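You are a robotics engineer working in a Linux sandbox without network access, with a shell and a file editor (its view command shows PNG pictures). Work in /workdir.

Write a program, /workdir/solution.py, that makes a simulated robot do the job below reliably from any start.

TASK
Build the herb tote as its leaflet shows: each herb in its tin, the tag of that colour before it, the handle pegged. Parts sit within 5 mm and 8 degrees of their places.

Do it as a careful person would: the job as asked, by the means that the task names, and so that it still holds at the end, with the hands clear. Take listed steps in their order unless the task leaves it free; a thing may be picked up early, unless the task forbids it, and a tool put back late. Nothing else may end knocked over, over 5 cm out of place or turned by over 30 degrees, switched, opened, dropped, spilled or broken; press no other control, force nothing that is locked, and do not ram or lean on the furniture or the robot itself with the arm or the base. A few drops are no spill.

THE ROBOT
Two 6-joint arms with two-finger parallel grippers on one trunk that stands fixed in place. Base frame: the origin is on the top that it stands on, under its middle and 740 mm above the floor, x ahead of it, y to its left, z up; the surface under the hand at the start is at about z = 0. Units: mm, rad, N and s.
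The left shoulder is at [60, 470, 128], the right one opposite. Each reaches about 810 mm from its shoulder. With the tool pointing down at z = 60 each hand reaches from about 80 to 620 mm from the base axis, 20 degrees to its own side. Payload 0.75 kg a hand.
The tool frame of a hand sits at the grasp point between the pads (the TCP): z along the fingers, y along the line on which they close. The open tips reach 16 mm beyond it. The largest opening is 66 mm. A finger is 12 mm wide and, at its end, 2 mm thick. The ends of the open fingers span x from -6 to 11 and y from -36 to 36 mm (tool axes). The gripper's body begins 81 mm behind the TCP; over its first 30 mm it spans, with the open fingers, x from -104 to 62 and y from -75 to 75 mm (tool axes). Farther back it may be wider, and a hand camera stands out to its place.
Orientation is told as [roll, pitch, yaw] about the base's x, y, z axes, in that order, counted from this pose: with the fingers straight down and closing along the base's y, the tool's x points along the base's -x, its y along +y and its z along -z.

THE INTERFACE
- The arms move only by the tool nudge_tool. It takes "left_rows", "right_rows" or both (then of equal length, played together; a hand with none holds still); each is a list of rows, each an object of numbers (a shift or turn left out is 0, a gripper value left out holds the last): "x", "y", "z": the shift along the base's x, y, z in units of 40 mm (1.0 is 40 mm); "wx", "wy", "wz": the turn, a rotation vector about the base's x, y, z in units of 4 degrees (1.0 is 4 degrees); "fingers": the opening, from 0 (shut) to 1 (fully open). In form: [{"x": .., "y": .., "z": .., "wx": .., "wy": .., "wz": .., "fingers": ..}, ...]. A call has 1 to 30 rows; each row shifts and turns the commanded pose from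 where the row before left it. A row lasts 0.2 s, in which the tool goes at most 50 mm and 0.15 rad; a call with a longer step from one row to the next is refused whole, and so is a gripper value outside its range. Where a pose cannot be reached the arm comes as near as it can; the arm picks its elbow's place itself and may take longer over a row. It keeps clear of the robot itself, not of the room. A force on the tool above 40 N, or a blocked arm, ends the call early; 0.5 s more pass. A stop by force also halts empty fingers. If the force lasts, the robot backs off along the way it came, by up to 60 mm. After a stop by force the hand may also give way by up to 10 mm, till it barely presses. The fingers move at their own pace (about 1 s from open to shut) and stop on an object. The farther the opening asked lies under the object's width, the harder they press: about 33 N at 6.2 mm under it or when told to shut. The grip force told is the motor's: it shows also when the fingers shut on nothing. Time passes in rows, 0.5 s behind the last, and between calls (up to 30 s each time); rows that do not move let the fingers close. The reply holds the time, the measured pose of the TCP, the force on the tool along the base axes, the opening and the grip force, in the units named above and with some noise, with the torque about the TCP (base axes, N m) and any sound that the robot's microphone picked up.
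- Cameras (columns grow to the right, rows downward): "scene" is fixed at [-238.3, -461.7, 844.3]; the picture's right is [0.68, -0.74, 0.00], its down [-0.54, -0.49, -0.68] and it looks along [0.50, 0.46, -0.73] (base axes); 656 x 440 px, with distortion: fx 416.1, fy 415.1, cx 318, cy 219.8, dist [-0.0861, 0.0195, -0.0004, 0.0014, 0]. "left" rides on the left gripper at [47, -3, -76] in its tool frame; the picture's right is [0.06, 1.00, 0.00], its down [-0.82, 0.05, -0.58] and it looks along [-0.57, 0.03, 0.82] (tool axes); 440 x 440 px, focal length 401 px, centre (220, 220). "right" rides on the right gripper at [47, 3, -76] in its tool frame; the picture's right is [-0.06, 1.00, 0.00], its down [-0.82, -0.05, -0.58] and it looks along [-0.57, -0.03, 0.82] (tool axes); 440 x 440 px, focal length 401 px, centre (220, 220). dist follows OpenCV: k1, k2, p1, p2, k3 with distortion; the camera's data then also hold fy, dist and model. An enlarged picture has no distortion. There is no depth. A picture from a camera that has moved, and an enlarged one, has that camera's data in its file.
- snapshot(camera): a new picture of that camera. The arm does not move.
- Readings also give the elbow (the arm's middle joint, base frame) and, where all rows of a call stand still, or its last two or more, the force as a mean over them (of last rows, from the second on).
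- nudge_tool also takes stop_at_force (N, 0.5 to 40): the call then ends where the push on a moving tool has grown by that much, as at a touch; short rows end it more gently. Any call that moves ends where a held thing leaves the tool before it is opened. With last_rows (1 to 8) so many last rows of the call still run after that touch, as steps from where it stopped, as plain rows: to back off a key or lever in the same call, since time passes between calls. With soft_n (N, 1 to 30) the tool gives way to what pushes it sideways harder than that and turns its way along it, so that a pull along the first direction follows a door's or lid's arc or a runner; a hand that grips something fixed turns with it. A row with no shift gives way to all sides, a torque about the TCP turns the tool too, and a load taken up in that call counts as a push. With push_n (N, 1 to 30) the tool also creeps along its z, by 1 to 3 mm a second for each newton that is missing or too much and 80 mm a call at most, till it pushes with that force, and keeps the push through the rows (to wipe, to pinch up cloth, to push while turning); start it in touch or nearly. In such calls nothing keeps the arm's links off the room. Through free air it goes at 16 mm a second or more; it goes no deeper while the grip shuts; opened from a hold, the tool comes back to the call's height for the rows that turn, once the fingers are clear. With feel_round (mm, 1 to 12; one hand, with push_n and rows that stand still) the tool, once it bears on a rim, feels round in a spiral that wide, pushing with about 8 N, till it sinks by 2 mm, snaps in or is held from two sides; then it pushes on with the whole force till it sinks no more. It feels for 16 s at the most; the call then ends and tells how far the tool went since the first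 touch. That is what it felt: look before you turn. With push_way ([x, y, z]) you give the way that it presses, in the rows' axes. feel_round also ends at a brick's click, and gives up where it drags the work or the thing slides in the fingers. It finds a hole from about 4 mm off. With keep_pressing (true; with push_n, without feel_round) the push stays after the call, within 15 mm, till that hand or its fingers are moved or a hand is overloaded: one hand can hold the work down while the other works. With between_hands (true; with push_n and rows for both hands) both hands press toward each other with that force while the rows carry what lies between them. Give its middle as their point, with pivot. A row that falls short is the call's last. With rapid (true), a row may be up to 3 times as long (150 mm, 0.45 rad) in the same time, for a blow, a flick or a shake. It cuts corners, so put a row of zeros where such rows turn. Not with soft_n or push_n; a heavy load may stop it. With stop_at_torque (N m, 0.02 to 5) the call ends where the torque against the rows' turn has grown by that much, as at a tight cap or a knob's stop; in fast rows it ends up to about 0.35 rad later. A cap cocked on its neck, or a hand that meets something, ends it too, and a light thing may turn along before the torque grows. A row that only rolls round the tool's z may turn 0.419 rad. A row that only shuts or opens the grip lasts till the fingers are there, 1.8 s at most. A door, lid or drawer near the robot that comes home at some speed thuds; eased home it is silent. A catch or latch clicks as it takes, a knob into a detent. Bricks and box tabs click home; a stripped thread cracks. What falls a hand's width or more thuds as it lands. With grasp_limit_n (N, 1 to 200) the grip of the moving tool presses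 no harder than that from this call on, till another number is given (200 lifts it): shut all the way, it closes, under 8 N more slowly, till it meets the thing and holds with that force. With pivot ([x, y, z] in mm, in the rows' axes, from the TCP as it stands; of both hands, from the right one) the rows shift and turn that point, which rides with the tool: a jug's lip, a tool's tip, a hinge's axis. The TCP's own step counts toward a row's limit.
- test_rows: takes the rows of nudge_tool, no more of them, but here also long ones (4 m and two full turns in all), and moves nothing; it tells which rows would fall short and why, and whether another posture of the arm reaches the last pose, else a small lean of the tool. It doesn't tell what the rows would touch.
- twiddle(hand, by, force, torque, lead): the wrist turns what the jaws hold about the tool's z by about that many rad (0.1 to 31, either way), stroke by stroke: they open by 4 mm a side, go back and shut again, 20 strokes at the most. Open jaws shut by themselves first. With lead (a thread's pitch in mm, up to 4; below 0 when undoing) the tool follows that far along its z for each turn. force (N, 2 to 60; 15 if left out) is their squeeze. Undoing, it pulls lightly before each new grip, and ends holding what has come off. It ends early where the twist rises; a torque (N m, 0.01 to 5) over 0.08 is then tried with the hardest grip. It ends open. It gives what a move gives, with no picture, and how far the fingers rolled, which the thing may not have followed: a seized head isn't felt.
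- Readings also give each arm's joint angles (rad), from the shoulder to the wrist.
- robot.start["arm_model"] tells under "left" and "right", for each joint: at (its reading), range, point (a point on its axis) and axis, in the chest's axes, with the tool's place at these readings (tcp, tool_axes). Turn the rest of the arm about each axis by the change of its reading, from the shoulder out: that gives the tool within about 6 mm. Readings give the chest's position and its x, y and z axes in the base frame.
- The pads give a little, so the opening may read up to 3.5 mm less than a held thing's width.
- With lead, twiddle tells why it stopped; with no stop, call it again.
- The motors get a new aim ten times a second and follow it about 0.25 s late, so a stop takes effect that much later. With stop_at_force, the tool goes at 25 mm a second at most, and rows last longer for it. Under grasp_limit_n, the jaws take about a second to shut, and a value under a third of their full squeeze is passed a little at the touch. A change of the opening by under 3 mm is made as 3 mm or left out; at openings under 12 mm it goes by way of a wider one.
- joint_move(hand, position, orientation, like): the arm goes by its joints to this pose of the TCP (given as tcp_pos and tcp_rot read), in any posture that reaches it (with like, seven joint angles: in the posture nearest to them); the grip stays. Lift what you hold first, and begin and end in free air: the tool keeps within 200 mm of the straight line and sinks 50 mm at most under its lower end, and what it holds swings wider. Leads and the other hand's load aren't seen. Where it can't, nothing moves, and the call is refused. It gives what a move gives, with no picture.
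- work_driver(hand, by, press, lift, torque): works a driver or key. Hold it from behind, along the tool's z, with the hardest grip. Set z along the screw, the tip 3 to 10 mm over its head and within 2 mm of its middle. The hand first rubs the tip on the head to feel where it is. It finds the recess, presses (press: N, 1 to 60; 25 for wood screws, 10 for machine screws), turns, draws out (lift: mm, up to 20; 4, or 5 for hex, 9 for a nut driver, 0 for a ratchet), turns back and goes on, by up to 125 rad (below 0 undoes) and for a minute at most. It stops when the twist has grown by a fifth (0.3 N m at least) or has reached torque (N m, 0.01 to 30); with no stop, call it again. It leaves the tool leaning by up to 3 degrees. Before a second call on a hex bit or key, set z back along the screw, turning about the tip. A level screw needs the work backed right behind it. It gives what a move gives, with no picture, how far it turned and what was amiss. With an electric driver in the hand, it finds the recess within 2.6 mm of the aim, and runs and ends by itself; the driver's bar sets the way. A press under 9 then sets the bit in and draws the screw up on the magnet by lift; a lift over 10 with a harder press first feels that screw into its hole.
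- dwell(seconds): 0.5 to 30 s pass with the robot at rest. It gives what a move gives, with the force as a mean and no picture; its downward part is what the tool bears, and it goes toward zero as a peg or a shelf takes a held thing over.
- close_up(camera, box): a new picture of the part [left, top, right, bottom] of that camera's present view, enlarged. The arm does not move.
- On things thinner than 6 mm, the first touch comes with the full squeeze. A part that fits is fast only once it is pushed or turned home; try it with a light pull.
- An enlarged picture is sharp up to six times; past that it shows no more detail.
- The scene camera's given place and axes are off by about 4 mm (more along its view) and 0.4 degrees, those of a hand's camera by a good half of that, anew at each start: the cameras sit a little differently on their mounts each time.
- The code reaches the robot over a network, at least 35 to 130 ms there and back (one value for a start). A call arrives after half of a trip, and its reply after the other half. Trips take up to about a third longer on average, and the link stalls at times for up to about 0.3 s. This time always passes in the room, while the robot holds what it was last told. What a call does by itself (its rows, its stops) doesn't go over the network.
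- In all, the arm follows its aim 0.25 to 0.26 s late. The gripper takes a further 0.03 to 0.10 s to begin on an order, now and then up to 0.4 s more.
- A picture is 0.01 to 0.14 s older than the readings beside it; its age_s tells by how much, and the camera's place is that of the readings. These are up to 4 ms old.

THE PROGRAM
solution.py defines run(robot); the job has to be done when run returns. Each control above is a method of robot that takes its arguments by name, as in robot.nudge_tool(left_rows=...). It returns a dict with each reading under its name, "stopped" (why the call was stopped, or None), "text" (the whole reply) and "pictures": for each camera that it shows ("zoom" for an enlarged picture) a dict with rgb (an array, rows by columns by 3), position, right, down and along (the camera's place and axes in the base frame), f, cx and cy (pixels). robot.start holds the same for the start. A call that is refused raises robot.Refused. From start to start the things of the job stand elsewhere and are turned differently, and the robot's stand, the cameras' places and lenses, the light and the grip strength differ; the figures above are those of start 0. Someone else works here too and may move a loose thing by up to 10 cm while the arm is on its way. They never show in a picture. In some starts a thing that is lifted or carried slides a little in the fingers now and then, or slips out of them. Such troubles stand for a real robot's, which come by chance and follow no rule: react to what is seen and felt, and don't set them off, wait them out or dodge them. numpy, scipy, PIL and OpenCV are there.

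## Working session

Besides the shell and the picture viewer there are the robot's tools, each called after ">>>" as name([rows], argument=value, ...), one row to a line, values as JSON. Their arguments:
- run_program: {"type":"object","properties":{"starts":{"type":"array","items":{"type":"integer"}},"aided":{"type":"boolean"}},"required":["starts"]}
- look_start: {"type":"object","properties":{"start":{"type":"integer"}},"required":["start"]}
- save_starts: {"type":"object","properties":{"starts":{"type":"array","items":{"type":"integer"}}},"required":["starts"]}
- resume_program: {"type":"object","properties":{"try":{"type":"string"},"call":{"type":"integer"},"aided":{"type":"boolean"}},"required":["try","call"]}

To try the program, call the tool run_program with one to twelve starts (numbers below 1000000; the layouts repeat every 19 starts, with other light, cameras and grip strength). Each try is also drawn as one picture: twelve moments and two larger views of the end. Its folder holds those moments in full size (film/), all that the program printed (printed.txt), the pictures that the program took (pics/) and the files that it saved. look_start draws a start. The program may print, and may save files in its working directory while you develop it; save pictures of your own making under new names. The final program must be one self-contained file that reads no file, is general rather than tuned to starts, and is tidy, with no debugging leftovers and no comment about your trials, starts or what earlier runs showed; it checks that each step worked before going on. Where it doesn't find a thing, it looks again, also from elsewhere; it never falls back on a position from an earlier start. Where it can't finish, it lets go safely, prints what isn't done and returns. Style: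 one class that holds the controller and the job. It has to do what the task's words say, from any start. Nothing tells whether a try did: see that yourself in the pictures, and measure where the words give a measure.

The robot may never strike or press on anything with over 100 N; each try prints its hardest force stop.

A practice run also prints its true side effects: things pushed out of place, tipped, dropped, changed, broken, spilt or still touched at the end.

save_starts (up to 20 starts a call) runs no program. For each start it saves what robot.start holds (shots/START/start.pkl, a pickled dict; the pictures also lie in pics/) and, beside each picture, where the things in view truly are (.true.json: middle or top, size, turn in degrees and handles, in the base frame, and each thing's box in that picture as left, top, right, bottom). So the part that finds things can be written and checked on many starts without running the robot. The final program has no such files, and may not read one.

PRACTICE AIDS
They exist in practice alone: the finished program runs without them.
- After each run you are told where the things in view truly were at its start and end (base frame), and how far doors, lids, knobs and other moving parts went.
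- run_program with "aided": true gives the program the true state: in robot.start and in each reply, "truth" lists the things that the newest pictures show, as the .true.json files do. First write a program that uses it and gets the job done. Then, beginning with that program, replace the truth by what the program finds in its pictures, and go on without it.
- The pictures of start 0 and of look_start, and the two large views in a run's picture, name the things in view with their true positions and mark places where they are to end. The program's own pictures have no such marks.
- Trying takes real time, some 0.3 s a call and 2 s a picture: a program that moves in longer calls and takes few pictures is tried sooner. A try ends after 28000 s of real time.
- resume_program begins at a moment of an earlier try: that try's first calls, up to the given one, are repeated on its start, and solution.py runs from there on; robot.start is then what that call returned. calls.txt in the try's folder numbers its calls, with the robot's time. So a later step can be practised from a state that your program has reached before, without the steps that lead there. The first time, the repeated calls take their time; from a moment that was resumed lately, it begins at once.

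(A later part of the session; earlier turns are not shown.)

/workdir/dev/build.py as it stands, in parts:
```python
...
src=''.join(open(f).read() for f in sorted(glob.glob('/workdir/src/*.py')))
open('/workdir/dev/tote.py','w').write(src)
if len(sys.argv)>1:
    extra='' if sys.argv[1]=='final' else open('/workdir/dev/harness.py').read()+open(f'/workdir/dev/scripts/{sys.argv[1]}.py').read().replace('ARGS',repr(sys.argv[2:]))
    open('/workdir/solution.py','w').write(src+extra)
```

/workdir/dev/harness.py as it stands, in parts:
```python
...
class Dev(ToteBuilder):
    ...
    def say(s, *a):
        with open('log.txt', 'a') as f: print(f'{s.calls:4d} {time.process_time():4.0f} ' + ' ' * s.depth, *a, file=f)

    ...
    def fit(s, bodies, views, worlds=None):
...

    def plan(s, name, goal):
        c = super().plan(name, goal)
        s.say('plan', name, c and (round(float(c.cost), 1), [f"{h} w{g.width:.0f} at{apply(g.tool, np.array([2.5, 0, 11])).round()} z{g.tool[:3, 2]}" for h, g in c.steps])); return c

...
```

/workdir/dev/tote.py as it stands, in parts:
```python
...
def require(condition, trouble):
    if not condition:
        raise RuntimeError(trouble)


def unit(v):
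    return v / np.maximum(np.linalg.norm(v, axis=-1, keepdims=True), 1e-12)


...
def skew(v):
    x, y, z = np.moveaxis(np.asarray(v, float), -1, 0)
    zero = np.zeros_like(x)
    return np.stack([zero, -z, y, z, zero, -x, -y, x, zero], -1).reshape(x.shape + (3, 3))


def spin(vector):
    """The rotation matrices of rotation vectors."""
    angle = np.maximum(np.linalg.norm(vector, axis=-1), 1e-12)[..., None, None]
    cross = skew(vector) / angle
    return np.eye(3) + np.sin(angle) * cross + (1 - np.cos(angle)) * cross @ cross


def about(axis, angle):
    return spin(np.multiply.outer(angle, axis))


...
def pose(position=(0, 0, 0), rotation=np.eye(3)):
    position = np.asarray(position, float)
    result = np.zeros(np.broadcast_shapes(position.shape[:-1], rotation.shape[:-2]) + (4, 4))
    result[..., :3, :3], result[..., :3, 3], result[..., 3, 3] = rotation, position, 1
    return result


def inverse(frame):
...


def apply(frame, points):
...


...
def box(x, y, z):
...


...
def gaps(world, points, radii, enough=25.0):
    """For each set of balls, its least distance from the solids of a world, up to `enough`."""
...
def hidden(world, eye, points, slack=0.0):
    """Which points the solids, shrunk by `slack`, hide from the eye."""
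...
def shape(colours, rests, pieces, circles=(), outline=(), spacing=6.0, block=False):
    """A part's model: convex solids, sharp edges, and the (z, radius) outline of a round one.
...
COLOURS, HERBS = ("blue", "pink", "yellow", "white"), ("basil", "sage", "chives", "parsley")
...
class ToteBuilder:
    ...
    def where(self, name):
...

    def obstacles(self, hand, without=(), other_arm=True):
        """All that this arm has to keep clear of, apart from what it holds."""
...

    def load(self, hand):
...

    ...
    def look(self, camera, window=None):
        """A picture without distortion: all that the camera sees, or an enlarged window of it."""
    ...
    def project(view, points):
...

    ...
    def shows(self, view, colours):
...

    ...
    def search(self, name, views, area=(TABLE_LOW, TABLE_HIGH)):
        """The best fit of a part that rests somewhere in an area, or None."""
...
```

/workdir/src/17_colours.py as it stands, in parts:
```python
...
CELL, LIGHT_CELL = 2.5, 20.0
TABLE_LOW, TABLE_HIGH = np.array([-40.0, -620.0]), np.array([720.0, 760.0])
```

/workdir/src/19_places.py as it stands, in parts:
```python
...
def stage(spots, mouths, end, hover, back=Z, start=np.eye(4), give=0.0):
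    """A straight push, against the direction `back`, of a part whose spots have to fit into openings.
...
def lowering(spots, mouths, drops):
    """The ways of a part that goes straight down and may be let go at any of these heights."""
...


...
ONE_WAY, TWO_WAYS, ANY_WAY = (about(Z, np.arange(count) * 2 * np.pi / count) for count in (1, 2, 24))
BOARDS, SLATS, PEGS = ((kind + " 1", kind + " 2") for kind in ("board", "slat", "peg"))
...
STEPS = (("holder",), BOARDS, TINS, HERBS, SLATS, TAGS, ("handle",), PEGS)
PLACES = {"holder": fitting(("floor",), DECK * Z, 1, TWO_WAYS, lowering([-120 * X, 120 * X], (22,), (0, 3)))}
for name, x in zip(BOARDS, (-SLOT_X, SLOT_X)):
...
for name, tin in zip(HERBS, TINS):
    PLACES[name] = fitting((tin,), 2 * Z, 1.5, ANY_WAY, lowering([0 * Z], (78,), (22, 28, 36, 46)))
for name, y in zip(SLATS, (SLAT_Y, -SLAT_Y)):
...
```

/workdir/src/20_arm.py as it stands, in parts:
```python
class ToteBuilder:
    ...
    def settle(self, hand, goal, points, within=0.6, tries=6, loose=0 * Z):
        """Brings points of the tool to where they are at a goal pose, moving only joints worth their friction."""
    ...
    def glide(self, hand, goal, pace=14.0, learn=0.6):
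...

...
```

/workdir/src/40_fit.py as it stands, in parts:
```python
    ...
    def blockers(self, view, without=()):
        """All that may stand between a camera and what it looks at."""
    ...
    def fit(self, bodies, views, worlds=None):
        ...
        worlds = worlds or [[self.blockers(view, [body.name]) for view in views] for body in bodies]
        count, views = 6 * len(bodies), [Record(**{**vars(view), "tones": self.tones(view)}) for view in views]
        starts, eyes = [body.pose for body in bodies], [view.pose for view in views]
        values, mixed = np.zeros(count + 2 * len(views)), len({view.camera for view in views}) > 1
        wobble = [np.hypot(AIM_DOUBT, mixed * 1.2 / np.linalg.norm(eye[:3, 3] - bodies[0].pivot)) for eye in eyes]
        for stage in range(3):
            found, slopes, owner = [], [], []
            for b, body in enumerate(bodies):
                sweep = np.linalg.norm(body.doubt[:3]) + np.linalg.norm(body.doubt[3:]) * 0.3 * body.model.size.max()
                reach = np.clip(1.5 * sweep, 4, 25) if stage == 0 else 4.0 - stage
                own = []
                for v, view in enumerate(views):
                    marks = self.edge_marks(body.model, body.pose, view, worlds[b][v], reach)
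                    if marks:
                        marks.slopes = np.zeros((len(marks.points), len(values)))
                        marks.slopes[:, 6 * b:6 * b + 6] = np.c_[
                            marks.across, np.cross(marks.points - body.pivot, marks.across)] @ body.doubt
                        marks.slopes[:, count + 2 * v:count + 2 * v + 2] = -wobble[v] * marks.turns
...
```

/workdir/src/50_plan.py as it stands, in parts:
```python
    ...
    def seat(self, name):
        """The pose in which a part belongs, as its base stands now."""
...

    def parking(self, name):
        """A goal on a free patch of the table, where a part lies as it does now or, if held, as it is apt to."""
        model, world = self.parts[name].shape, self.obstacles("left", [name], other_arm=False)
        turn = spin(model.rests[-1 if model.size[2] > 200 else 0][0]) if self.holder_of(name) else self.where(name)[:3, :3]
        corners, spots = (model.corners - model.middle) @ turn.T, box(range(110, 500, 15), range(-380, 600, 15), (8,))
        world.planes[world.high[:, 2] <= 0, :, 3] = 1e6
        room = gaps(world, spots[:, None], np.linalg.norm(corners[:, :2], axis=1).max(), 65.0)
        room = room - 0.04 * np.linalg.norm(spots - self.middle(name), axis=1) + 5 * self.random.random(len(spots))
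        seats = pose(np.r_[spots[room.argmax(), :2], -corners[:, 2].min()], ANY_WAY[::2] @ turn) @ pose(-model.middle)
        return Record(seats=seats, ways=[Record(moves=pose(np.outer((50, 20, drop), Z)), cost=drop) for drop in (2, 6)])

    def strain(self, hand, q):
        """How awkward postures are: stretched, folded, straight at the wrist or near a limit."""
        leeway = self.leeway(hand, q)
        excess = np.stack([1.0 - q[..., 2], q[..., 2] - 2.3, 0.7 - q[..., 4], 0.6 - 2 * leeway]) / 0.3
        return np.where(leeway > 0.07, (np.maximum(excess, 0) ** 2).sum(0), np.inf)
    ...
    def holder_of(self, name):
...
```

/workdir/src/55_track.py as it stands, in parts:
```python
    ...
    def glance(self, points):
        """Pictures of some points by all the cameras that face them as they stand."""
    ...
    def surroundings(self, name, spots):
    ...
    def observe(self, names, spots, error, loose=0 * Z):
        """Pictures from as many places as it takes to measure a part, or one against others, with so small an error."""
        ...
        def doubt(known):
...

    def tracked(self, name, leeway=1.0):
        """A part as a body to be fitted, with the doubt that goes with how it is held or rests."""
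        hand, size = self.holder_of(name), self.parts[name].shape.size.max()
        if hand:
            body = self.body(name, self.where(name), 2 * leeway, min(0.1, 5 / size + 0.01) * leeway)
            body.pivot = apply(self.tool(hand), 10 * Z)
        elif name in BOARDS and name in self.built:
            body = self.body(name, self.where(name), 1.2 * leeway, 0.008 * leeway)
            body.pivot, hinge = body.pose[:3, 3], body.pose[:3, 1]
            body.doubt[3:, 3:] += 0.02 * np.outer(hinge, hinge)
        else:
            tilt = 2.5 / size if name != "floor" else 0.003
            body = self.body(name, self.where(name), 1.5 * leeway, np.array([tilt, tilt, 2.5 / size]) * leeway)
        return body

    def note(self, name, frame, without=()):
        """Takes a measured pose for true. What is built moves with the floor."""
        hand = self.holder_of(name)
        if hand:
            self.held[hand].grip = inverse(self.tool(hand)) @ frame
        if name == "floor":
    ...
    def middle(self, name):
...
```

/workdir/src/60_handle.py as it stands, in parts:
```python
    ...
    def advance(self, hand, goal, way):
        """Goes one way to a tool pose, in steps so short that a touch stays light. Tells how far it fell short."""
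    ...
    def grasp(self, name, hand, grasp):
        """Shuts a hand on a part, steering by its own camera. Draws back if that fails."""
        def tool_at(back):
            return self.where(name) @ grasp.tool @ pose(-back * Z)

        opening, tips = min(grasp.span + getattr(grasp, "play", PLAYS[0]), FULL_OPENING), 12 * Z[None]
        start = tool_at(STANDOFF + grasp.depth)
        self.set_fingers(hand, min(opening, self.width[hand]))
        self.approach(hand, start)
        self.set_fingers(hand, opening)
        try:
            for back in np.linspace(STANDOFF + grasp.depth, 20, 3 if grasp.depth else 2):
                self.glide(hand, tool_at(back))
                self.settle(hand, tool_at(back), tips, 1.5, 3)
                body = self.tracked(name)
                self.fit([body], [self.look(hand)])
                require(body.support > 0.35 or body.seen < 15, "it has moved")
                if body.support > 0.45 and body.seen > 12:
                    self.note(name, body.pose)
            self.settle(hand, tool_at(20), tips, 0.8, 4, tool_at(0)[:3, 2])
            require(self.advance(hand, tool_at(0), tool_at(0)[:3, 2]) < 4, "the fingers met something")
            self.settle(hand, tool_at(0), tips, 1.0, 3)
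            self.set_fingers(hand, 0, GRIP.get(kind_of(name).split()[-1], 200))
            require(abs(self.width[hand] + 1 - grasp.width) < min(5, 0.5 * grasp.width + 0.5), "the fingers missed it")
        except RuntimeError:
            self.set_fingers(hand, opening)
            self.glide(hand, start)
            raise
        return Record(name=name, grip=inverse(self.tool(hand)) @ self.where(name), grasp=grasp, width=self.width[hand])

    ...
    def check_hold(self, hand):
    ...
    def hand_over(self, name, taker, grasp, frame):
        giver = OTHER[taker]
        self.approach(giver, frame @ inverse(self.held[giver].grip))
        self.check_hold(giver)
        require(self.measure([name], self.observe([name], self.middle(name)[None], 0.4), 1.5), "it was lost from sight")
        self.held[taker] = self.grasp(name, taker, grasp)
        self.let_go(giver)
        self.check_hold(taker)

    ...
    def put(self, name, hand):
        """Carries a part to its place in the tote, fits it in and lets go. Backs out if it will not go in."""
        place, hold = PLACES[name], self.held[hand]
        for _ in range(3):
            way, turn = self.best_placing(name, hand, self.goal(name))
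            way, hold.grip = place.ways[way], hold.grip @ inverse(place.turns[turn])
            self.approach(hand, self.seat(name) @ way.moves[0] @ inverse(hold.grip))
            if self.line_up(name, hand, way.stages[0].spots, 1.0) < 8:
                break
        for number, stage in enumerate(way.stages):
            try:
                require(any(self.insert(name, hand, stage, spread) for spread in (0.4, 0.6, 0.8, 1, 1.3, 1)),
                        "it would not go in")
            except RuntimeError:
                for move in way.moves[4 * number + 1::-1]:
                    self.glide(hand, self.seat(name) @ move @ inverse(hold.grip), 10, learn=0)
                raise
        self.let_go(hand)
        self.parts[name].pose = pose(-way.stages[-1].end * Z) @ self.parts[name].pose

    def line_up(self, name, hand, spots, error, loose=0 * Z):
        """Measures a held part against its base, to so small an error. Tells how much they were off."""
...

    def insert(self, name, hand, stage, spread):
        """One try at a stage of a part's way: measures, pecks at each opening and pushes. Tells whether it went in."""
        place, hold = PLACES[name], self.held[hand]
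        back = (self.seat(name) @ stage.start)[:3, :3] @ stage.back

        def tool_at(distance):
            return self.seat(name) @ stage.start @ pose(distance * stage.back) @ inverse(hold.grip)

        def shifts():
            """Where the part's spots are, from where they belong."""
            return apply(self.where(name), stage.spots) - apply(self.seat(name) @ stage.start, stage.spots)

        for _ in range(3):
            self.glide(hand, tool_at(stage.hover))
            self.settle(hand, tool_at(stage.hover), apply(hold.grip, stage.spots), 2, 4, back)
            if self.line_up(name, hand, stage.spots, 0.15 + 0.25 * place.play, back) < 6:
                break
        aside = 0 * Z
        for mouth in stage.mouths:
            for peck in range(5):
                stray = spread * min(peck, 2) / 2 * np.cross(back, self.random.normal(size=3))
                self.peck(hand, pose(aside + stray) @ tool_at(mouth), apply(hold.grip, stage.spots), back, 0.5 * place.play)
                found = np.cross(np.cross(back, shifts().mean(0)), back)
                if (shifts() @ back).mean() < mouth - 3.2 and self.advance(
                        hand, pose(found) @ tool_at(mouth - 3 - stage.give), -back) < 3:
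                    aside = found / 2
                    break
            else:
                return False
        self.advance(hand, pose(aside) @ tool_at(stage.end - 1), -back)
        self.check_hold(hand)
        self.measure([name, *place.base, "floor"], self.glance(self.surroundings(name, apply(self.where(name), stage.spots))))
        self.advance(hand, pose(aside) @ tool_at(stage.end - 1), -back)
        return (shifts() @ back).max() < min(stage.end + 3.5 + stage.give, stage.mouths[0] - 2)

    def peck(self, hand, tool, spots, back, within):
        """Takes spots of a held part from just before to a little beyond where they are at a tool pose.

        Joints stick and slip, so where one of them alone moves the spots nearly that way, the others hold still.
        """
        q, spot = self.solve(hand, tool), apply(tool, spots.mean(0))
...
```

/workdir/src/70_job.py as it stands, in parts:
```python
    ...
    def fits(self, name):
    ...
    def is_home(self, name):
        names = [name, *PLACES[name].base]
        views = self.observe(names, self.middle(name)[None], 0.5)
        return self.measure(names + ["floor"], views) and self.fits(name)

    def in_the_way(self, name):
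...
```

View /workdir/view/a.png

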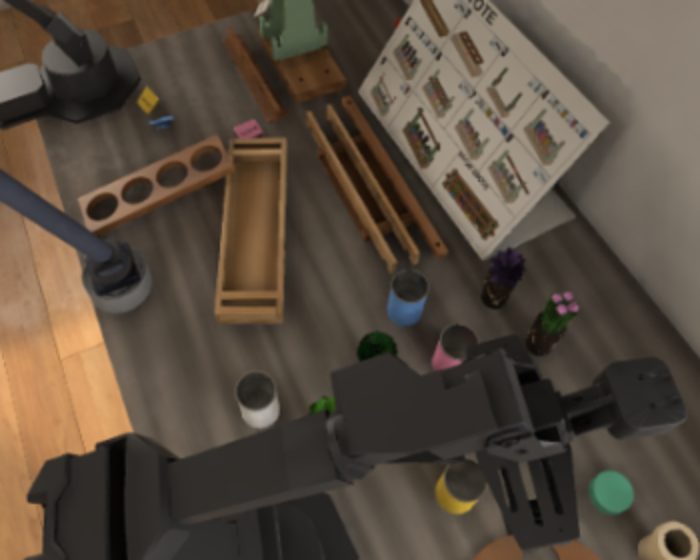

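```bash
cd /workdir; cat > dev/ed.py <<'EOF'
def sub(p,a,b):
    p='/workdir/'+p; t=open(p).read(); assert t.count(a)==1,(p,t.count(a),a); open(p,'w').write(t.replace(a,b))
def method(p,name,new):
    """replace a whole method (or top-level def) by new text"""
    import re
    p='/workdir/'+p; t=open(p).read(); m=re.search(r'^( *)def '+name+r'\(',t,re.M); assert m,(p,name)
    ind=m.group(1); e=re.search(r'\n\n+'+ind+r'(def |@|# ---)|\n\n+\S',t[m.start():]); end=m.start()+e.start()+1 if e else len(t)
    open(p,'w').write(t[:m.start()]+new.lstrip('\n')+t[end:])
EOF
python3 - <<'EOF'
import sys; sys.path.insert(0,'/workdir/dev')
from ed import *
method('src/50_plan.py','parking','''
    def parking(self, name):
        """A goal on free patches of the table, where a part lies as it does now or, if held, as it is apt to."""
        model, world = self.parts[name].shape, self.obstacles("left", [name], other_arm=False)
        turn = spin(model.rests[-1 if name in BOARDS else 0][0]) if self.holder_of(name) else self.where(name)[:3, :3]
        dots = (model.dots[::len(model.dots) // 60 + 1] - model.middle) @ turn.T
        lift = -((model.corners - model.middle) @ turn[2]).min()
        frames = pose(self.random.uniform((*PARKING[0], lift), (*PARKING[1], lift), (2500, 3)), about(Z, np.arange(2500)))
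        dots, world.planes[world.high[:, 2] <= 0, :, 3] = apply(frames, dots), 1e6
        room = gaps(world, dots, 0, 60.0) - 999 * ((dots[..., :2] < PARKING[0]) | (dots[..., :2] > PARKING[1])).any((1, 2))
        best = np.argsort(0.04 * np.linalg.norm(frames[:, :3, 3] - self.middle(name), axis=1) - room)[:14]
        require((room[best] > 6).any(), "there is no room to set it down")
        return Record(seats=frames[best[room[best] > 6]] @ pose(rotation=turn) @ pose(-model.middle),
                      ways=[Record(moves=pose(np.outer((50, 20, drop), Z)), cost=drop) for drop in (2, 6)])
''')
sub('src/17_colours.py','np.array([720.0, 760.0])\n','np.array([720.0, 760.0])\nPARKING = ((40, -470), (540, 470))  # the table is sure to reach from one arm\'s foot to the other\'s\n')
sub('src/19_places.py','2 * Z, 1.5, ANY_WAY, lowering([0 * Z], (78,), (22, 28, 36, 46))','4 * Z, 1.5, ANY_WAY, lowering([0 * Z], (76,), (20, 26, 34, 44))')
sub('src/19_places.py','lowering([-120 * X, 120 * X], (22,), (0, 3))','lowering(box((-120, 120), (-41, 41), (0,)), (22,), (0, 3))')
sub('src/40_fit.py','''                sweep = np.linalg.norm(body.doubt[:3]) + np.linalg.norm(body.doubt[3:]) * 0.3 * body.model.size.max()
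''','''                turns = skew(apply(body.pose, body.model.corners) - body.pivot) @ body.doubt[3:]
                sweep = np.linalg.norm(body.doubt[:3]) + 0.7 * np.linalg.norm(turns, axis=(1, 2)).mean()
''')
method('src/55_track.py','tracked','''
    def tracked(self, name, leeway=1.0):
        """A part as a body to be fitted, with the doubt that goes with how it is held or rests."""
        hand, model = self.holder_of(name), self.parts[name].shape
        size = model.size.max()
        if hand:
            tool, lever = self.tool(hand), np.linalg.norm((self.load(hand) - 11 * Z)[:, ::2], axis=1).max()
            tilt = min(0.07, 3 / size + 0.005)
            body = self.body(name, self.where(name), np.array([2, 1.2, 2]), [tilt, min(0.15, 6 / lever), tilt])
            body.pivot, body.doubt = apply(tool, 11 * Z), np.kron(np.eye(2), tool[:3, :3]) @ body.doubt
        elif name in BOARDS and name in self.built:
            body = self.body(name, self.where(name), 1.2, 0.008)
            body.pivot, hinge = body.pose[:3, 3], body.pose[:3, 1]
            body.doubt[3:, 3:] += 0.02 * np.outer(hinge, hinge)
        else:
            tilt = 2.5 / size if name != "floor" else 0.003
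            body = self.body(name, self.where(name), 1.5, np.array([tilt, tilt, 2.5 / size]))
        body.doubt *= leeway
        return body
''')
method('src/55_track.py','measure','''
    def measure(self, names, views):
        """Updates the poses of parts from pictures. Tells whether these bear out the first part."""
        best = None
        for leeway in (1, 2, 3.5):
            bodies = [self.tracked(name, leeway) for name in dict.fromkeys(names)]
            self.fit(bodies, views)
            supports = [body.support for body in bodies if body.seen > 12]
            if best is None or sum(supports) - 0.015 * leeway > best[0]:
                best = sum(supports) - 0.015 * leeway, bodies
            if min(supports, default=1) > 0.6:
                break
        good = [body for body in best[1] if body.support > 0.42 and body.seen > 12]
        for body in good:
            self.note(body.name, body.pose, [body.name for body in good])
        return names[0] in [body.name for body in good]

    def colour_shares(self, name, views):
        """How much of a part shows its colour in pictures: where it should be, and a little aside in each direction."""
        model, shown = self.parts[name].shape, []
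        points = apply(self.where(name), model.core) + 14 * unit(box(*[(0, -1, 1)] * 3))[:, None]
        for view in views:
            pixels = self.project(view, points).round().astype(int)
            seen = ((pixels >= 0) & (pixels < view.size)).all((0, 2))
            seen[seen] = ~hidden(self.blockers(view, [name]), view.pose[:3, 3], points[0, seen], -2)
            shown.append(self.shows(view, model.colours)[pixels[:, seen, 1], pixels[:, seen, 0]])
        shown = np.hstack(shown)
        return shown.mean(1) if shown.shape[1] > 15 else None

    def colour_fits(self, name, views):
        shares = self.colour_shares(name, views)
        return shares is None or shares[0] > max(0.4, shares.max() - 0.12)
''')
p='src/60_handle.py'
sub(p,'''                body = self.tracked(name)
                self.fit([body], [self.look(hand)])
                require(body.support > 0.35 or body.seen < 15, "it has moved")
''','''                body, views = self.tracked(name), [self.look(hand)]
                self.fit([body], views)
                require(body.support > 0.35 if body.seen > 20 else self.colour_fits(name, views), "it has moved")
''')
sub(p,", 0.4), 1.5), ",", 0.4)), ")
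method(p,'insert','''
    def insert(self, name, hand, stage, spread):
        """One try at a stage of a part's way: measures, pecks at each opening and pushes. Tells whether it went in."""
        place, hold = PLACES[name], self.held[hand]
        back, size = (self.seat(name) @ stage.start)[:3, :3] @ stage.back, np.abs(stage.spots).max() + 30

        def tool_at(distance, aside=0 * Z, turn=0.0):
            stray = pose(distance * stage.back, about(stage.back, turn))
            return pose(aside) @ self.seat(name) @ stage.start @ stray @ inverse(hold.grip)

        def shifts():
            """Where the part's spots are, from where they belong."""
            return apply(self.where(name), stage.spots) - apply(self.seat(name) @ stage.start, stage.spots)

        def heights():
            """How far the part's spots have yet to go, as the cameras see it."""
            self.check_hold(hand)
            self.measure([name, *place.base, "floor"], self.glance(self.surroundings(name, apply(self.where(name), stage.spots))))
            return shifts() @ back

        for _ in range(3):
            self.glide(hand, tool_at(stage.hover))
            self.settle(hand, tool_at(stage.hover), apply(hold.grip, stage.spots), 2, 4, back)
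            if self.line_up(name, hand, stage.spots, 0.15 + 0.25 * place.play, back) < 6:
                break
        aside = 0 * Z
        for mouth in stage.mouths:
            for peck in range(5):
                stray = spread * min(peck, 2) / 2 * self.random.normal(size=4)
                self.peck(hand, tool_at(mouth, aside + np.cross(back, stray[:3]), stray[3] / size),
                          apply(hold.grip, stage.spots), back, 0.5 * place.play)
                found = np.cross(np.cross(back, shifts().mean(0)), back)
                if (shifts() @ back).mean() < mouth - 3.2 and self.advance(hand, tool_at(mouth - 5 - stage.give, found), -back) < 2.5:
                    ahead = heights()
                    if ahead.max() < mouth - 2 and np.ptp(ahead) < 6:
                        aside = np.cross(np.cross(back, shifts().mean(0)), back) / 2
                        break
                    if len(ahead) > 2:
                        caught = np.linalg.lstsq(stage.spots, ahead - ahead.mean())[0]
                        aside = aside - 0.9 * self.seat(name)[:3, :3] @ unit(caught)
            else:
                return False
        for _ in range(3):
            short, ahead = self.advance(hand, tool_at(stage.end - 1, aside), -back), heights()
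            if ahead.max() < stage.end + 2.5 or short > 4:
                break
        return ahead.max() < stage.end + 4
''')
sub('src/70_job.py','''        return self.measure(names + ["floor"], views) and self.fits(name)
''','''        if name in HERBS:
            return self.measure(names[1:] + ["floor"], views) and self.fits(name) and self.colour_fits(name, views)
        return self.measure(names + ["floor"], views) and self.fits(name)
''')
sub('src/70_job.py','''        views = self.observe(names, self.middle(name)[None], 0.5)
''','''        views = self.observe(names[name in HERBS:], self.middle(name)[None], 0.5)
''')
sub('src/60_handle.py','''        self.parts[name].pose = pose(-way.stages[-1].end * Z) @ self.parts[name].pose
''','''        self.parts[name].pose = self.seat(name)
''')
sub('dev/harness.py',"    def plan(s","""    def colour_shares(s, name, views):
        r = super().colour_shares(name, views); s.say('shares', name, r if r is None else f'{r[0]:.2f} {r.max():.2f} {r.mean():.2f}'); return r

    def plan(s""")
EOF
python3 dev/build.py b; python3 -c "import solution"; grep -h -A12 "> insert board" runs/019_start*/log.txt | grep -E "peck|insert" | cut -c1-120
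```

```text
 274   56   > insert board 1 left  0.40
 296   57    peck [-0.3  0.1 -5.5] [-0.5  0.4 -5.9] F [ 0.8 -0.4  0.1]
 303   57   < insert True
 339   59   > insert board 2 left  0.40
 359   60    peck [-1.2  1.3 -4.6] [-1.   0.9 -4.4] F [ 0.1 -1.3  1.2]
 366   60   < insert True
 212   51   > insert board 1 left  0.40
 233   52    peck [-0.1  0.8 -5.7] [ 0.2  0.4 -5.5] F [0.8 0.4 2.1]
 240   53   < insert True
 279   55   > insert board 2 left  0.40
 302   56    peck [-0.6  0.8 -1.2] [-0.4  0.7 -1.4] F [-0.8  4.2  2.7]
 306   56    peck [ 0.5 -0.6 -5.4] [ 0.4 -0.4 -5.3] F [-0.2  2.4 -1. ]
 312   56   < insert True
 219   47   > insert board 1 left  0.40
 236   47    peck [ 0.3 -0.6 -6.1] [ 0.3 -0.6 -6.4] F [-0.8 -0.6  1.5]
 243   48   < insert True
 285   50   > insert board 2 left  0.40
 307   51    peck [ 0.2  0.  -9.4] [ 0.2  0.3 -9.4] F [-2.7  3.8 -0.5]
 313   52   < insert True
```

>>> run_program(starts=[22,27,31,36,21,24,29,33])

```text
start 22: the program ran to its end; ended at 3618 s after 1916 calls; force stops 0; side effects: none; picture: runs/020_start22/film.png
truly, at the start (base frame, mm): pine tote floor middle [233.0, 4.0, 18.0], turned 65.0 degrees; four-hole tin holder middle [248.0, 367.0, 8.0], turned 89.0 degrees; green end board middle [468.0, 402.0, 115.0], turned -92.0 degrees; pine slat middle [404.0, 3.0, 22.0], turned -92.0 degrees; pink herb tag middle [300.0, 200.0, 8.0], turned -175.0 degrees; green end board middle [466.0, 337.0, 115.0], turned -92.0 degrees; pine slat middle [444.0, 2.0, 22.0], turned -92.0 degrees; chive plug middle [538.0, -368.0, 74.0], turned 31.0 degrees; basil plug middle [192.0, -357.0, 63.0], turned 90.0 degrees; blue herb tin middle [385.0, -231.0, 40.0], turned 151.0 degrees; tote handle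 middle [484.0, 1.0, 26.0], turned -92.0 degrees; blue herb tag middle [165.0, 291.0, 9.0], turned -10.0 degrees; red wooden peg middle [679.0, 323.0, 20.0], turned -57.0 degrees; purple sage plug middle [520.0, -273.0, 66.0], turned -87.0 degrees; red wooden peg middle [668.0, 260.0, 20.0], turned 108.0 degrees; yellow herb tin middle [315.0, -497.0, 40.0], turned -106.0 degrees
truly, at the end (base frame, mm): pine tote floor middle [233.0, 5.0, 18.0], turned 65.0 degrees; four-hole tin holder middle [233.0, 4.0, 22.0], turned -115.0 degrees; green end board middle [169.0, -133.0, 124.0], turned -115.0 degrees; pine slat middle [271.0, -14.0, 73.0], turned -115.0 degrees; pink herb tag middle [207.0, 52.0, 89.0], turned -115.0 degrees; green end board middle [296.0, 142.0, 124.0], turned -115.0 degrees; pine slat middle [194.0, 23.0, 73.0], turned -115.0 degrees; chive plug middle [221.0, -28.0, 92.0], turned -145.0 degrees; basil plug middle [275.0, 91.0, 81.0], turned -109.0 degrees; blue herb tin middle [274.0, 91.0, 54.0], turned -84.0 degrees; tote handle middle [485.0, 1.0, 26.0], turned -92.0 degrees; blue herb tag middle [233.0, 107.0, 89.0], turned -115.0 degrees; red wooden peg middle [679.0, 323.0, 20.0], turned -57.0 degrees; purple sage plug middle [246.0, 31.0, 84.0], turned 39.0 degrees; red wooden peg middle [668.0, 260.0, 20.0], turned 108.0 degrees; yellow herb tin middle [220.0, -27.0, 54.0], turned -55.0 degrees
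1250 blue tag it did not come to rest in its place
1696 blue tag it was not found
1770 blue tag it was not found
1840 blue tag it was not found
1916 blue tag it was not found
left: ['blue tag', 'handle', 'peg 1'] 1916

start 27: the program ran to its end; ended at 3690 s after 2009 calls; force stops 0; side effects: none; picture: runs/020_start27/film.png
truly, at the start (base frame, mm): pine tote floor middle [195.0, 14.0, 18.0], turned 122.0 degrees; four-hole tin holder middle [256.0, 340.0, 8.0], turned -91.0 degrees; green end board middle [469.0, 410.0, 115.0], turned -90.0 degrees; pine slat middle [364.0, -5.0, 22.0], turned -88.0 degrees; pink herb tag middle [584.0, 386.0, 9.0], turned -3.0 degrees; green end board middle [469.0, 345.0, 115.0], turned -90.0 degrees; pine slat middle [404.0, -4.0, 22.0], turned -88.0 degrees; chive plug middle [417.0, -391.0, 74.0], turned 101.0 degrees; basil plug middle [314.0, -507.0, 63.0], turned -39.0 degrees; blue herb tin middle [139.0, -316.0, 40.0], turned -23.0 degrees; tote handle middle [444.0, -2.0, 26.0], turned -88.0 degrees; blue herb tag middle [379.0, 504.0, 9.0], turned 75.0 degrees; red wooden peg middle [577.0, 239.0, 20.0], turned -52.0 degrees; purple sage plug middle [570.0, -305.0, 66.0], turned -160.0 degrees; red wooden peg middle [174.0, 248.0, 20.0], turned -63.0 degrees; yellow herb tin middle [257.0, -331.0, 40.0], turned -39.0 degrees
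truly, at the end (base frame, mm): pine tote floor middle [194.0, 15.0, 18.0], turned 122.0 degrees; four-hole tin holder middle [194.0, 15.0, 22.0], turned 122.0 degrees; green end board middle [275.0, -113.0, 124.0], turned -58.0 degrees; pine slat middle [231.0, 39.0, 73.0], turned -58.0 degrees; pink herb tag middle [142.0, 21.0, 89.0], turned -58.0 degrees; green end board middle [115.0, 144.0, 124.0], turned 122.0 degrees; pine slat middle [159.0, -6.0, 73.0], turned -58.0 degrees; chive plug middle [211.0, -14.0, 92.0], turned -120.0 degrees; tote handle middle [197.0, 10.0, 207.0], turned -58.0 degrees; blue herb tag middle [106.0, 75.0, 89.0], turned -58.0 degrees; red wooden peg middle [285.0, -131.0, 212.0], turned -7.0 degrees; purple sage plug middle [178.0, 42.0, 84.0], turned -95.0 degrees; red wooden peg middle [109.0, 154.0, 221.0], turned -73.0 degrees; yellow herb tin middle [211.0, -13.0, 54.0], turned 83.0 degrees; pink herb tin middle [178.0, 42.0, 54.0], turned -87.0 degrees; yellow herb tag middle [175.0, -33.0, 89.0], turned -58.0 degrees
882 slat 1 it did not come to rest in its place
left: [] 2009

start 31: the program ran to its end; ended at 3795 s after 2039 calls; force stops 0; side effects: none; picture: runs/020_start31/film.png
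truly, at the start (base frame, mm): pine tote floor middle [206.0, 26.0, 18.0], turned 124.0 degrees; four-hole tin holder middle [109.0, 280.0, 8.0], turned -170.0 degrees; green end board middle [462.0, 397.0, 115.0], turned -89.0 degrees; pine slat middle [390.0, -11.0, 22.0], turned -89.0 degrees; pink herb tag middle [223.0, 420.0, 9.0], turned -10.0 degrees; green end board middle [464.0, 332.0, 115.0], turned -89.0 degrees; pine slat middle [430.0, -11.0, 22.0], turned -89.0 degrees; chive plug middle [478.0, -333.0, 74.0], turned -168.0 degrees; basil plug middle [376.0, -328.0, 63.0], turned -57.0 degrees; blue herb tin middle [288.0, -331.0, 40.0], turned 86.0 degrees; tote handle middle [470.0, -10.0, 26.0], turned -89.0 degrees; blue herb tag middle [430.0, 481.0, 9.0], turned 119.0 degrees; red wooden peg middle [274.0, 482.0, 20.0], turned -131.0 degrees; purple sage plug middle [414.0, -238.0, 66.0], turned -100.0 degrees; red wooden peg middle [578.0, 263.0, 20.0], turned -9.0 degrees; yellow herb tin middle [310.0, -226.0, 40.0], turned 100.0 degrees
truly, at the end (base frame, mm): pine tote floor middle [205.0, 27.0, 18.0], turned 124.0 degrees; four-hole tin holder middle [205.0, 26.0, 22.0], turned 124.0 degrees; green end board middle [290.0, -97.0, 124.0], turned -56.0 degrees; pine slat middle [240.0, 51.0, 73.0], turned -56.0 degrees; pink herb tag middle [153.0, 29.0, 89.0], turned -56.0 degrees; green end board middle [120.0, 151.0, 124.0], turned 124.0 degrees; pine slat middle [170.0, 3.0, 73.0], turned -56.0 degrees; chive plug middle [224.0, 0.0, 92.0], turned -28.0 degrees; basil plug middle [152.0, 105.0, 81.0], turned 92.0 degrees; blue herb tin middle [151.0, 105.0, 54.0], turned -88.0 degrees; tote handle middle [206.0, 25.0, 207.0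], turned -55.0 degrees; blue herb tag middle [117.0, 81.0, 89.0], turned -56.0 degrees; red wooden peg middle [111.0, 162.0, 212.0], turned -100.0 degrees; purple sage plug middle [188.0, 53.0, 84.0], turned -24.0 degrees; red wooden peg middle [301.0, -113.0, 212.0], turned 18.0 degrees; yellow herb tin middle [223.0, 0.0, 54.0], turned -164.0 degrees
984 slat 2 it slipped out of the fingers
1851 peg 1 it did not come to rest in its place
1924 peg 2 it did not come to rest in its place
1932 peg 1 no way to hold it was found
2013 peg 1 it did not come to rest in its place
2025 peg 1 it did not come to rest in its place
left: ['peg 1'] 2039

start 36: the program ran to its end; ended at 4063 s after 2142 calls; force stops 2, the hardest at 42 N; side effects: none; picture: runs/020_start36/film.png
truly, at the start (base frame, mm): pine tote floor middle [297.0, 15.0, 18.0], turned -93.0 degrees; four-hole tin holder middle [272.0, 338.0, 8.0], turned -88.0 degrees; green end board middle [469.0, 410.0, 115.0], turned -90.0 degrees; pine slat middle [404.0, -9.0, 22.0], turned -90.0 degrees; pink herb tag middle [585.0, 348.0, 9.0], turned -30.0 degrees; green end board middle [469.0, 345.0, 115.0], turned -90.0 degrees; pine slat middle [444.0, -9.0, 22.0], turned -90.0 degrees; chive plug middle [120.0, -218.0, 74.0], turned 29.0 degrees; basil plug middle [301.0, -416.0, 63.0], turned -115.0 degrees; blue herb tin middle [379.0, -382.0, 40.0], turned 5.0 degrees; tote handle middle [484.0, -9.0, 26.0], turned -90.0 degrees; blue herb tag middle [165.0, 158.0, 9.0], turned 73.0 degrees; red wooden peg middle [437.0, 205.0, 20.0], turned -117.0 degrees; red wooden peg middle [354.0, 500.0, 20.0], turned -25.0 degrees; yellow herb tin middle [136.0, -315.0, 40.0],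 turned 39.0 degrees; pink herb tin middle [462.0, -341.0, 40.0], turned 89.0 degrees
truly, at the end (base frame, mm): pine tote floor middle [297.0, 15.0, 18.0], turned -93.0 degrees; four-hole tin holder middle [298.0, 15.0, 22.0], turned 87.0 degrees; green end board middle [289.0, -136.0, 124.0], turned -93.0 degrees; pine slat middle [340.0, 13.0, 73.0], turned -93.0 degrees; pink herb tag middle [258.0, 51.0, 89.0], turned -93.0 degrees; green end board middle [306.0, 166.0, 124.0], turned -93.0 degrees; pine slat middle [256.0, 17.0, 73.0], turned -93.0 degrees; chive plug middle [297.0, -16.0, 92.0], turned 57.0 degrees; basil plug middle [301.0, 113.0, 81.0], turned 31.0 degrees; blue herb tin middle [302.0, 112.0, 54.0], turned -88.0 degrees; tote handle middle [298.0, 15.0, 207.0], turned -93.0 degrees; blue herb tag middle [261.0, 112.0, 89.0], turned -93.0 degrees; red wooden peg middle [189.0, -116.0, 7.0], turned 31.0 degrees; purple sage plug middle [299.0, 46.0, 84.0], turned 129.0 degrees; red wooden peg middle [308.0, 182.0, 212.0], turned 161.0 degrees; yellow herb tin middle [296.0, -16.0, 54.0], turned -9.0 degrees
883 parsley it has moved
901 parsley it has moved
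998 slat 1 it sat badly in the fingers
1961 peg 1 it did not come to rest in its place
2011 peg 2 no free way was found
2025 peg 2 it was lost from sight
gave up 2142

start 21: the program ran to its end; ended at 1644 s after 853 calls; force stops 0; side effects: none; picture: runs/020_start21/film.png
truly, at the start (base frame, mm): pine tote floor middle [284.0, 0.0, 18.0], turned -90.0 degrees; four-hole tin holder middle [183.0, 273.0, 8.0], turned -180.0 degrees; green end board middle [469.0, 410.0, 115.0], turned -90.0 degrees; pine slat middle [397.0, -18.0, 22.0], turned -88.0 degrees; pink herb tag middle [583.0, 461.0, 9.0], turned -97.0 degrees; green end board middle [469.0, 345.0, 115.0], turned -90.0 degrees; pine slat middle [437.0, -17.0, 22.0], turned -88.0 degrees; chive plug middle [521.0, -257.0, 74.0], turned 26.0 degrees; basil plug middle [399.0, -301.0, 63.0], turned 112.0 degrees; blue herb tin middle [255.0, -416.0, 40.0], turned -52.0 degrees; tote handle middle [477.0, -15.0, 26.0], turned -88.0 degrees; blue herb tag middle [232.0, 388.0, 9.0], turned -51.0 degrees; red wooden peg middle [490.0, 203.0, 20.0], turned 35.0 degrees; purple sage plug middle [82.0, -110.0, 66.0], turned -125.0 degrees; red wooden peg middle [360.0, 142.0, 20.0], turned 36.0 degrees; yellow herb tin middle [137.0, 64.0, 40.0], turned 42.0 degrees
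truly, at the end (base frame, mm): pine tote floor middle [284.0, 0.0, 18.0], turned -90.0 degrees; four-hole tin holder middle [283.0, -1.0, 22.0], turned 90.0 degrees; green end board middle [285.0, -151.0, 124.0], turned -90.0 degrees; pine slat middle [397.0, -18.0, 22.0], turned -88.0 degrees; pink herb tag middle [583.0, 461.0, 9.0], turned -97.0 degrees; green end board middle [283.0, 152.0, 124.0], turned -90.0 degrees; pine slat middle [437.0, -17.0, 22.0], turned -88.0 degrees; chive plug middle [282.0, -34.0, 92.0], turned -63.0 degrees; tote handle middle [477.0, -15.0, 26.0], turned -88.0 degrees; blue herb tag middle [232.0, 388.0, 9.0], turned -51.0 degrees; red wooden peg middle [490.0, 203.0, 20.0], turned 35.0 degrees; purple sage plug middle [281.0, 31.0, 84.0], turned 34.0 degrees; red wooden peg middle [360.0, 142.0, 20.0], turned 36.0 degrees; yellow herb tin middle [283.0, -34.0, 54.0], turned -49.0 degrees; white herb tin middle [283.0, -96.0, 54.0], turned 179.0 degrees; parsley plug middle [417.0, -391.0, 59.0], turned -154.0 degrees
775 parsley it has moved
794 parsley it has moved
813 parsley it has moved
833 parsley it has moved
852 parsley it has moved
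left: ['parsley', 'slat 1', 'slat 2'] 853

start 24: the program ran to its end; ended at 3561 s after 1811 calls; force stops 0; side effects: none; picture: runs/020_start24/film.png
truly, at the start (base frame, mm): pine tote floor middle [299.0, 104.0, 18.0], turned -93.0 degrees; four-hole tin holder middle [269.0, 435.0, 8.0], turned -90.0 degrees; green end board middle [469.0, 510.0, 115.0], turned -90.0 degrees; pine slat middle [403.0, 103.0, 22.0], turned -94.0 degrees; pink herb tag middle [319.0, 579.0, 10.0], turned 147.0 degrees; green end board middle [469.0, 445.0, 115.0], turned -90.0 degrees; pine slat middle [443.0, 100.0, 22.0], turned -94.0 degrees; chive plug middle [366.0, -320.0, 74.0], turned -147.0 degrees; basil plug middle [73.0, -60.0, 63.0], turned -94.0 degrees; blue herb tin middle [244.0, -135.0, 40.0], turned -50.0 degrees; tote handle middle [483.0, 97.0, 26.0], turned -94.0 degrees; blue herb tag middle [200.0, 327.0, 8.0], turned -103.0 degrees; red wooden peg middle [429.0, 574.0, 20.0], turned 114.0 degrees; red wooden peg middle [493.0, 314.0, 20.0], turned 168.0 degrees; yellow herb tin middle [107.0, -166.0, 40.0], turned -180.0 degrees; pink herb tin middle [266.0, -326.0, 40.0], turned -93.0 degrees
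truly, at the end (base frame, mm): pine tote floor middle [298.0, 106.0, 18.0], turned -93.0 degrees; four-hole tin holder middle [298.0, 107.0, 22.0], turned 87.0 degrees; green end board middle [291.0, -45.0, 124.0], turned 87.0 degrees; pine slat middle [257.0, 109.0, 73.0], turned -93.0 degrees; pink herb tag middle [257.0, 140.0, 89.0], turned -93.0 degrees; green end board middle [306.0, 258.0, 124.0], turned -93.0 degrees; pine slat middle [341.0, 105.0, 73.0], turned -93.0 degrees; chive plug middle [296.0, 74.0, 92.0], turned -97.0 degrees; basil plug middle [303.0, 202.0, 81.0], turned 81.0 degrees; blue herb tin middle [302.0, 204.0, 54.0], turned 22.0 degrees; tote handle middle [300.0, 109.0, 207.0], turned -93.0 degrees; blue herb tag middle [262.0, 204.0, 89.0], turned -93.0 degrees; red wooden peg middle [292.0, -58.0, 212.0], turned -18.0 degrees; purple sage plug middle [300.0, 137.0, 84.0], turned -112.0 degrees; yellow herb tin middle [297.0, 74.0, 54.0], turned -168.0 degrees; pink herb tin middle [300.0, 139.0, 54.0], turned 35.0 degrees
1594 peg 1 it did not come to rest in its place
1660 peg 2 it did not come to rest in its place
1758 peg 2 the fingers missed it
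1768 peg 2 it did not come to rest in its place
1789 peg 2 the fingers missed it
1809 peg 2 the fingers missed it
left: ['peg 2'] 1811

start 29: the program ran to its end; ended at 4430 s after 2478 calls; force stops 0; side effects: none; picture: runs/020_start29/film.png
truly, at the start (base frame, mm): pine tote floor middle [284.0, 0.0, 18.0], turned -90.0 degrees; four-hole tin holder middle [272.0, 377.0, 8.0], turned -91.0 degrees; green end board middle [475.0, 411.0, 115.0], turned -87.0 degrees; pine slat middle [409.0, -15.0, 22.0], turned -86.0 degrees; pink herb tag middle [509.0, 475.0, 9.0], turned -149.0 degrees; green end board middle [478.0, 346.0, 115.0], turned -87.0 degrees; pine slat middle [449.0, -12.0, 22.0], turned -86.0 degrees; chive plug middle [560.0, -365.0, 74.0], turned -76.0 degrees; basil plug middle [356.0, -457.0, 63.0], turned -123.0 degrees; blue herb tin middle [58.0, -285.0, 40.0], turned 65.0 degrees; tote handle middle [489.0, -10.0, 26.0], turned -86.0 degrees; blue herb tag middle [253.0, 409.0, 12.0], turned 89.0 degrees; red wooden peg middle [612.0, 298.0, 20.0], turned -34.0 degrees; purple sage plug middle [455.0, -238.0, 66.0], turned -173.0 degrees; red wooden peg middle [288.0, 204.0, 20.0], turned -49.0 degrees; yellow herb tin middle [131.0, -92.0, 40.0], turned 150.0 degrees
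truly, at the end (base frame, mm): pine tote floor middle [286.0, -3.0, 18.0], turned -91.0 degrees; four-hole tin holder middle [287.0, -2.0, 22.0], turned 89.0 degrees; green end board middle [289.0, 147.0, 124.0], turned -91.0 degrees; pine slat middle [329.0, -4.0, 73.0], turned -91.0 degrees; pink herb tag middle [243.0, 28.0, 89.0], turned -91.0 degrees; green end board middle [284.0, -154.0, 124.0], turned -91.0 degrees; pine slat middle [244.0, -2.0, 73.0], turned -91.0 degrees; chive plug middle [289.0, -34.0, 92.0], turned 16.0 degrees; basil plug middle [289.0, 94.0, 81.0], turned 114.0 degrees; blue herb tin middle [289.0, 95.0, 54.0], turned -131.0 degrees; tote handle middle [286.0, -16.0, 207.0], turned -91.0 degrees; blue herb tag middle [246.0, 96.0, 89.0], turned -91.0 degrees; red wooden peg middle [283.0, -182.0, 212.0], turned -47.0 degrees; purple sage plug middle [289.0, 29.0, 84.0], turned -117.0 degrees; red wooden peg middle [251.0, 190.0, 7.0], turned -131.0 degrees; yellow herb tin middle [287.0, -34.0, 54.0], turned 166.0 degrees
2040 peg 1 it would not go in
2287 peg 1 it would not go in
2439 peg 1 it did not come to rest in its place
2469 peg 1 no way to hold it was found
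2474 peg 1 no way to hold it was found
2476 peg 1 no way to hold it was found
left: ['peg 1'] 2478

start 33: the program ran to its end; ended at 3992 s after 2050 calls; force stops 0; side effects: none; picture: runs/020_start33/film.png
truly, at the start (base frame, mm): pine tote floor middle [279.0, 101.0, 18.0], turned -90.0 degrees; four-hole tin holder middle [269.0, 435.0, 8.0], turned -90.0 degrees; green end board middle [468.0, 508.0, 115.0], turned -93.0 degrees; pine slat middle [407.0, 94.0, 22.0], turned -98.0 degrees; pink herb tag middle [322.0, 325.0, 15.0], turned 89.0 degrees; green end board middle [464.0, 443.0, 115.0], turned -93.0 degrees; pine slat middle [447.0, 88.0, 22.0], turned -98.0 degrees; chive plug middle [79.0, -183.0, 74.0], turned -3.0 degrees; basil plug middle [396.0, -289.0, 63.0], turned -136.0 degrees; blue herb tin middle [526.0, -252.0, 40.0], turned 59.0 degrees; tote handle middle [486.0, 82.0, 26.0], turned -98.0 degrees; blue herb tag middle [206.0, 535.0, 10.0], turned -22.0 degrees; red wooden peg middle [473.0, 543.0, 24.0], turned -129.0 degrees; purple sage plug middle [488.0, -152.0, 66.0], turned 63.0 degrees; red wooden peg middle [478.0, 576.0, 20.0], turned 168.0 degrees; yellow herb tin middle [328.0, -144.0, 40.0], turned 2.0 degrees
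truly, at the end (base frame, mm): pine tote floor middle [289.0, 57.0, 18.0], turned -90.0 degrees; four-hole tin holder middle [288.0, 58.0, 22.0], turned 90.0 degrees; green end board middle [288.0, 208.0, 124.0], turned -90.0 degrees; pine slat middle [332.0, 57.0, 73.0], turned 90.0 degrees; pink herb tag middle [247.0, 89.0, 89.0], turned -90.0 degrees; green end board middle [290.0, -97.0, 124.0], turned 90.0 degrees; pine slat middle [247.0, 56.0, 73.0], turned -90.0 degrees; chive plug middle [287.0, 27.0, 92.0], turned 116.0 degrees; basil plug middle [287.0, 153.0, 81.0], turned -58.0 degrees; blue herb tin middle [287.0, 154.0, 54.0], turned 14.0 degrees; tote handle middle [293.0, 90.0, 188.0], turned -88.0 degrees; blue herb tag middle [246.0, 153.0, 89.0], turned -90.0 degrees; red wooden peg middle [473.0, 543.0, 24.0], turned -129.0 degrees; purple sage plug middle [288.0, 91.0, 84.0], turned 44.0 degrees; red wooden peg middle [478.0, 576.0, 20.0], turned 168.0 degrees; yellow herb tin middle [288.0, 27.0, 54.0], turned 18.0 degrees
190 board 1 no free way was found
1720 handle it did not come to rest in its place
1818 handle it was not found
1897 handle it was not found
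1974 handle it was not found
2050 handle it was not found
left: ['handle', 'peg 1', 'peg 2'] 2050
```

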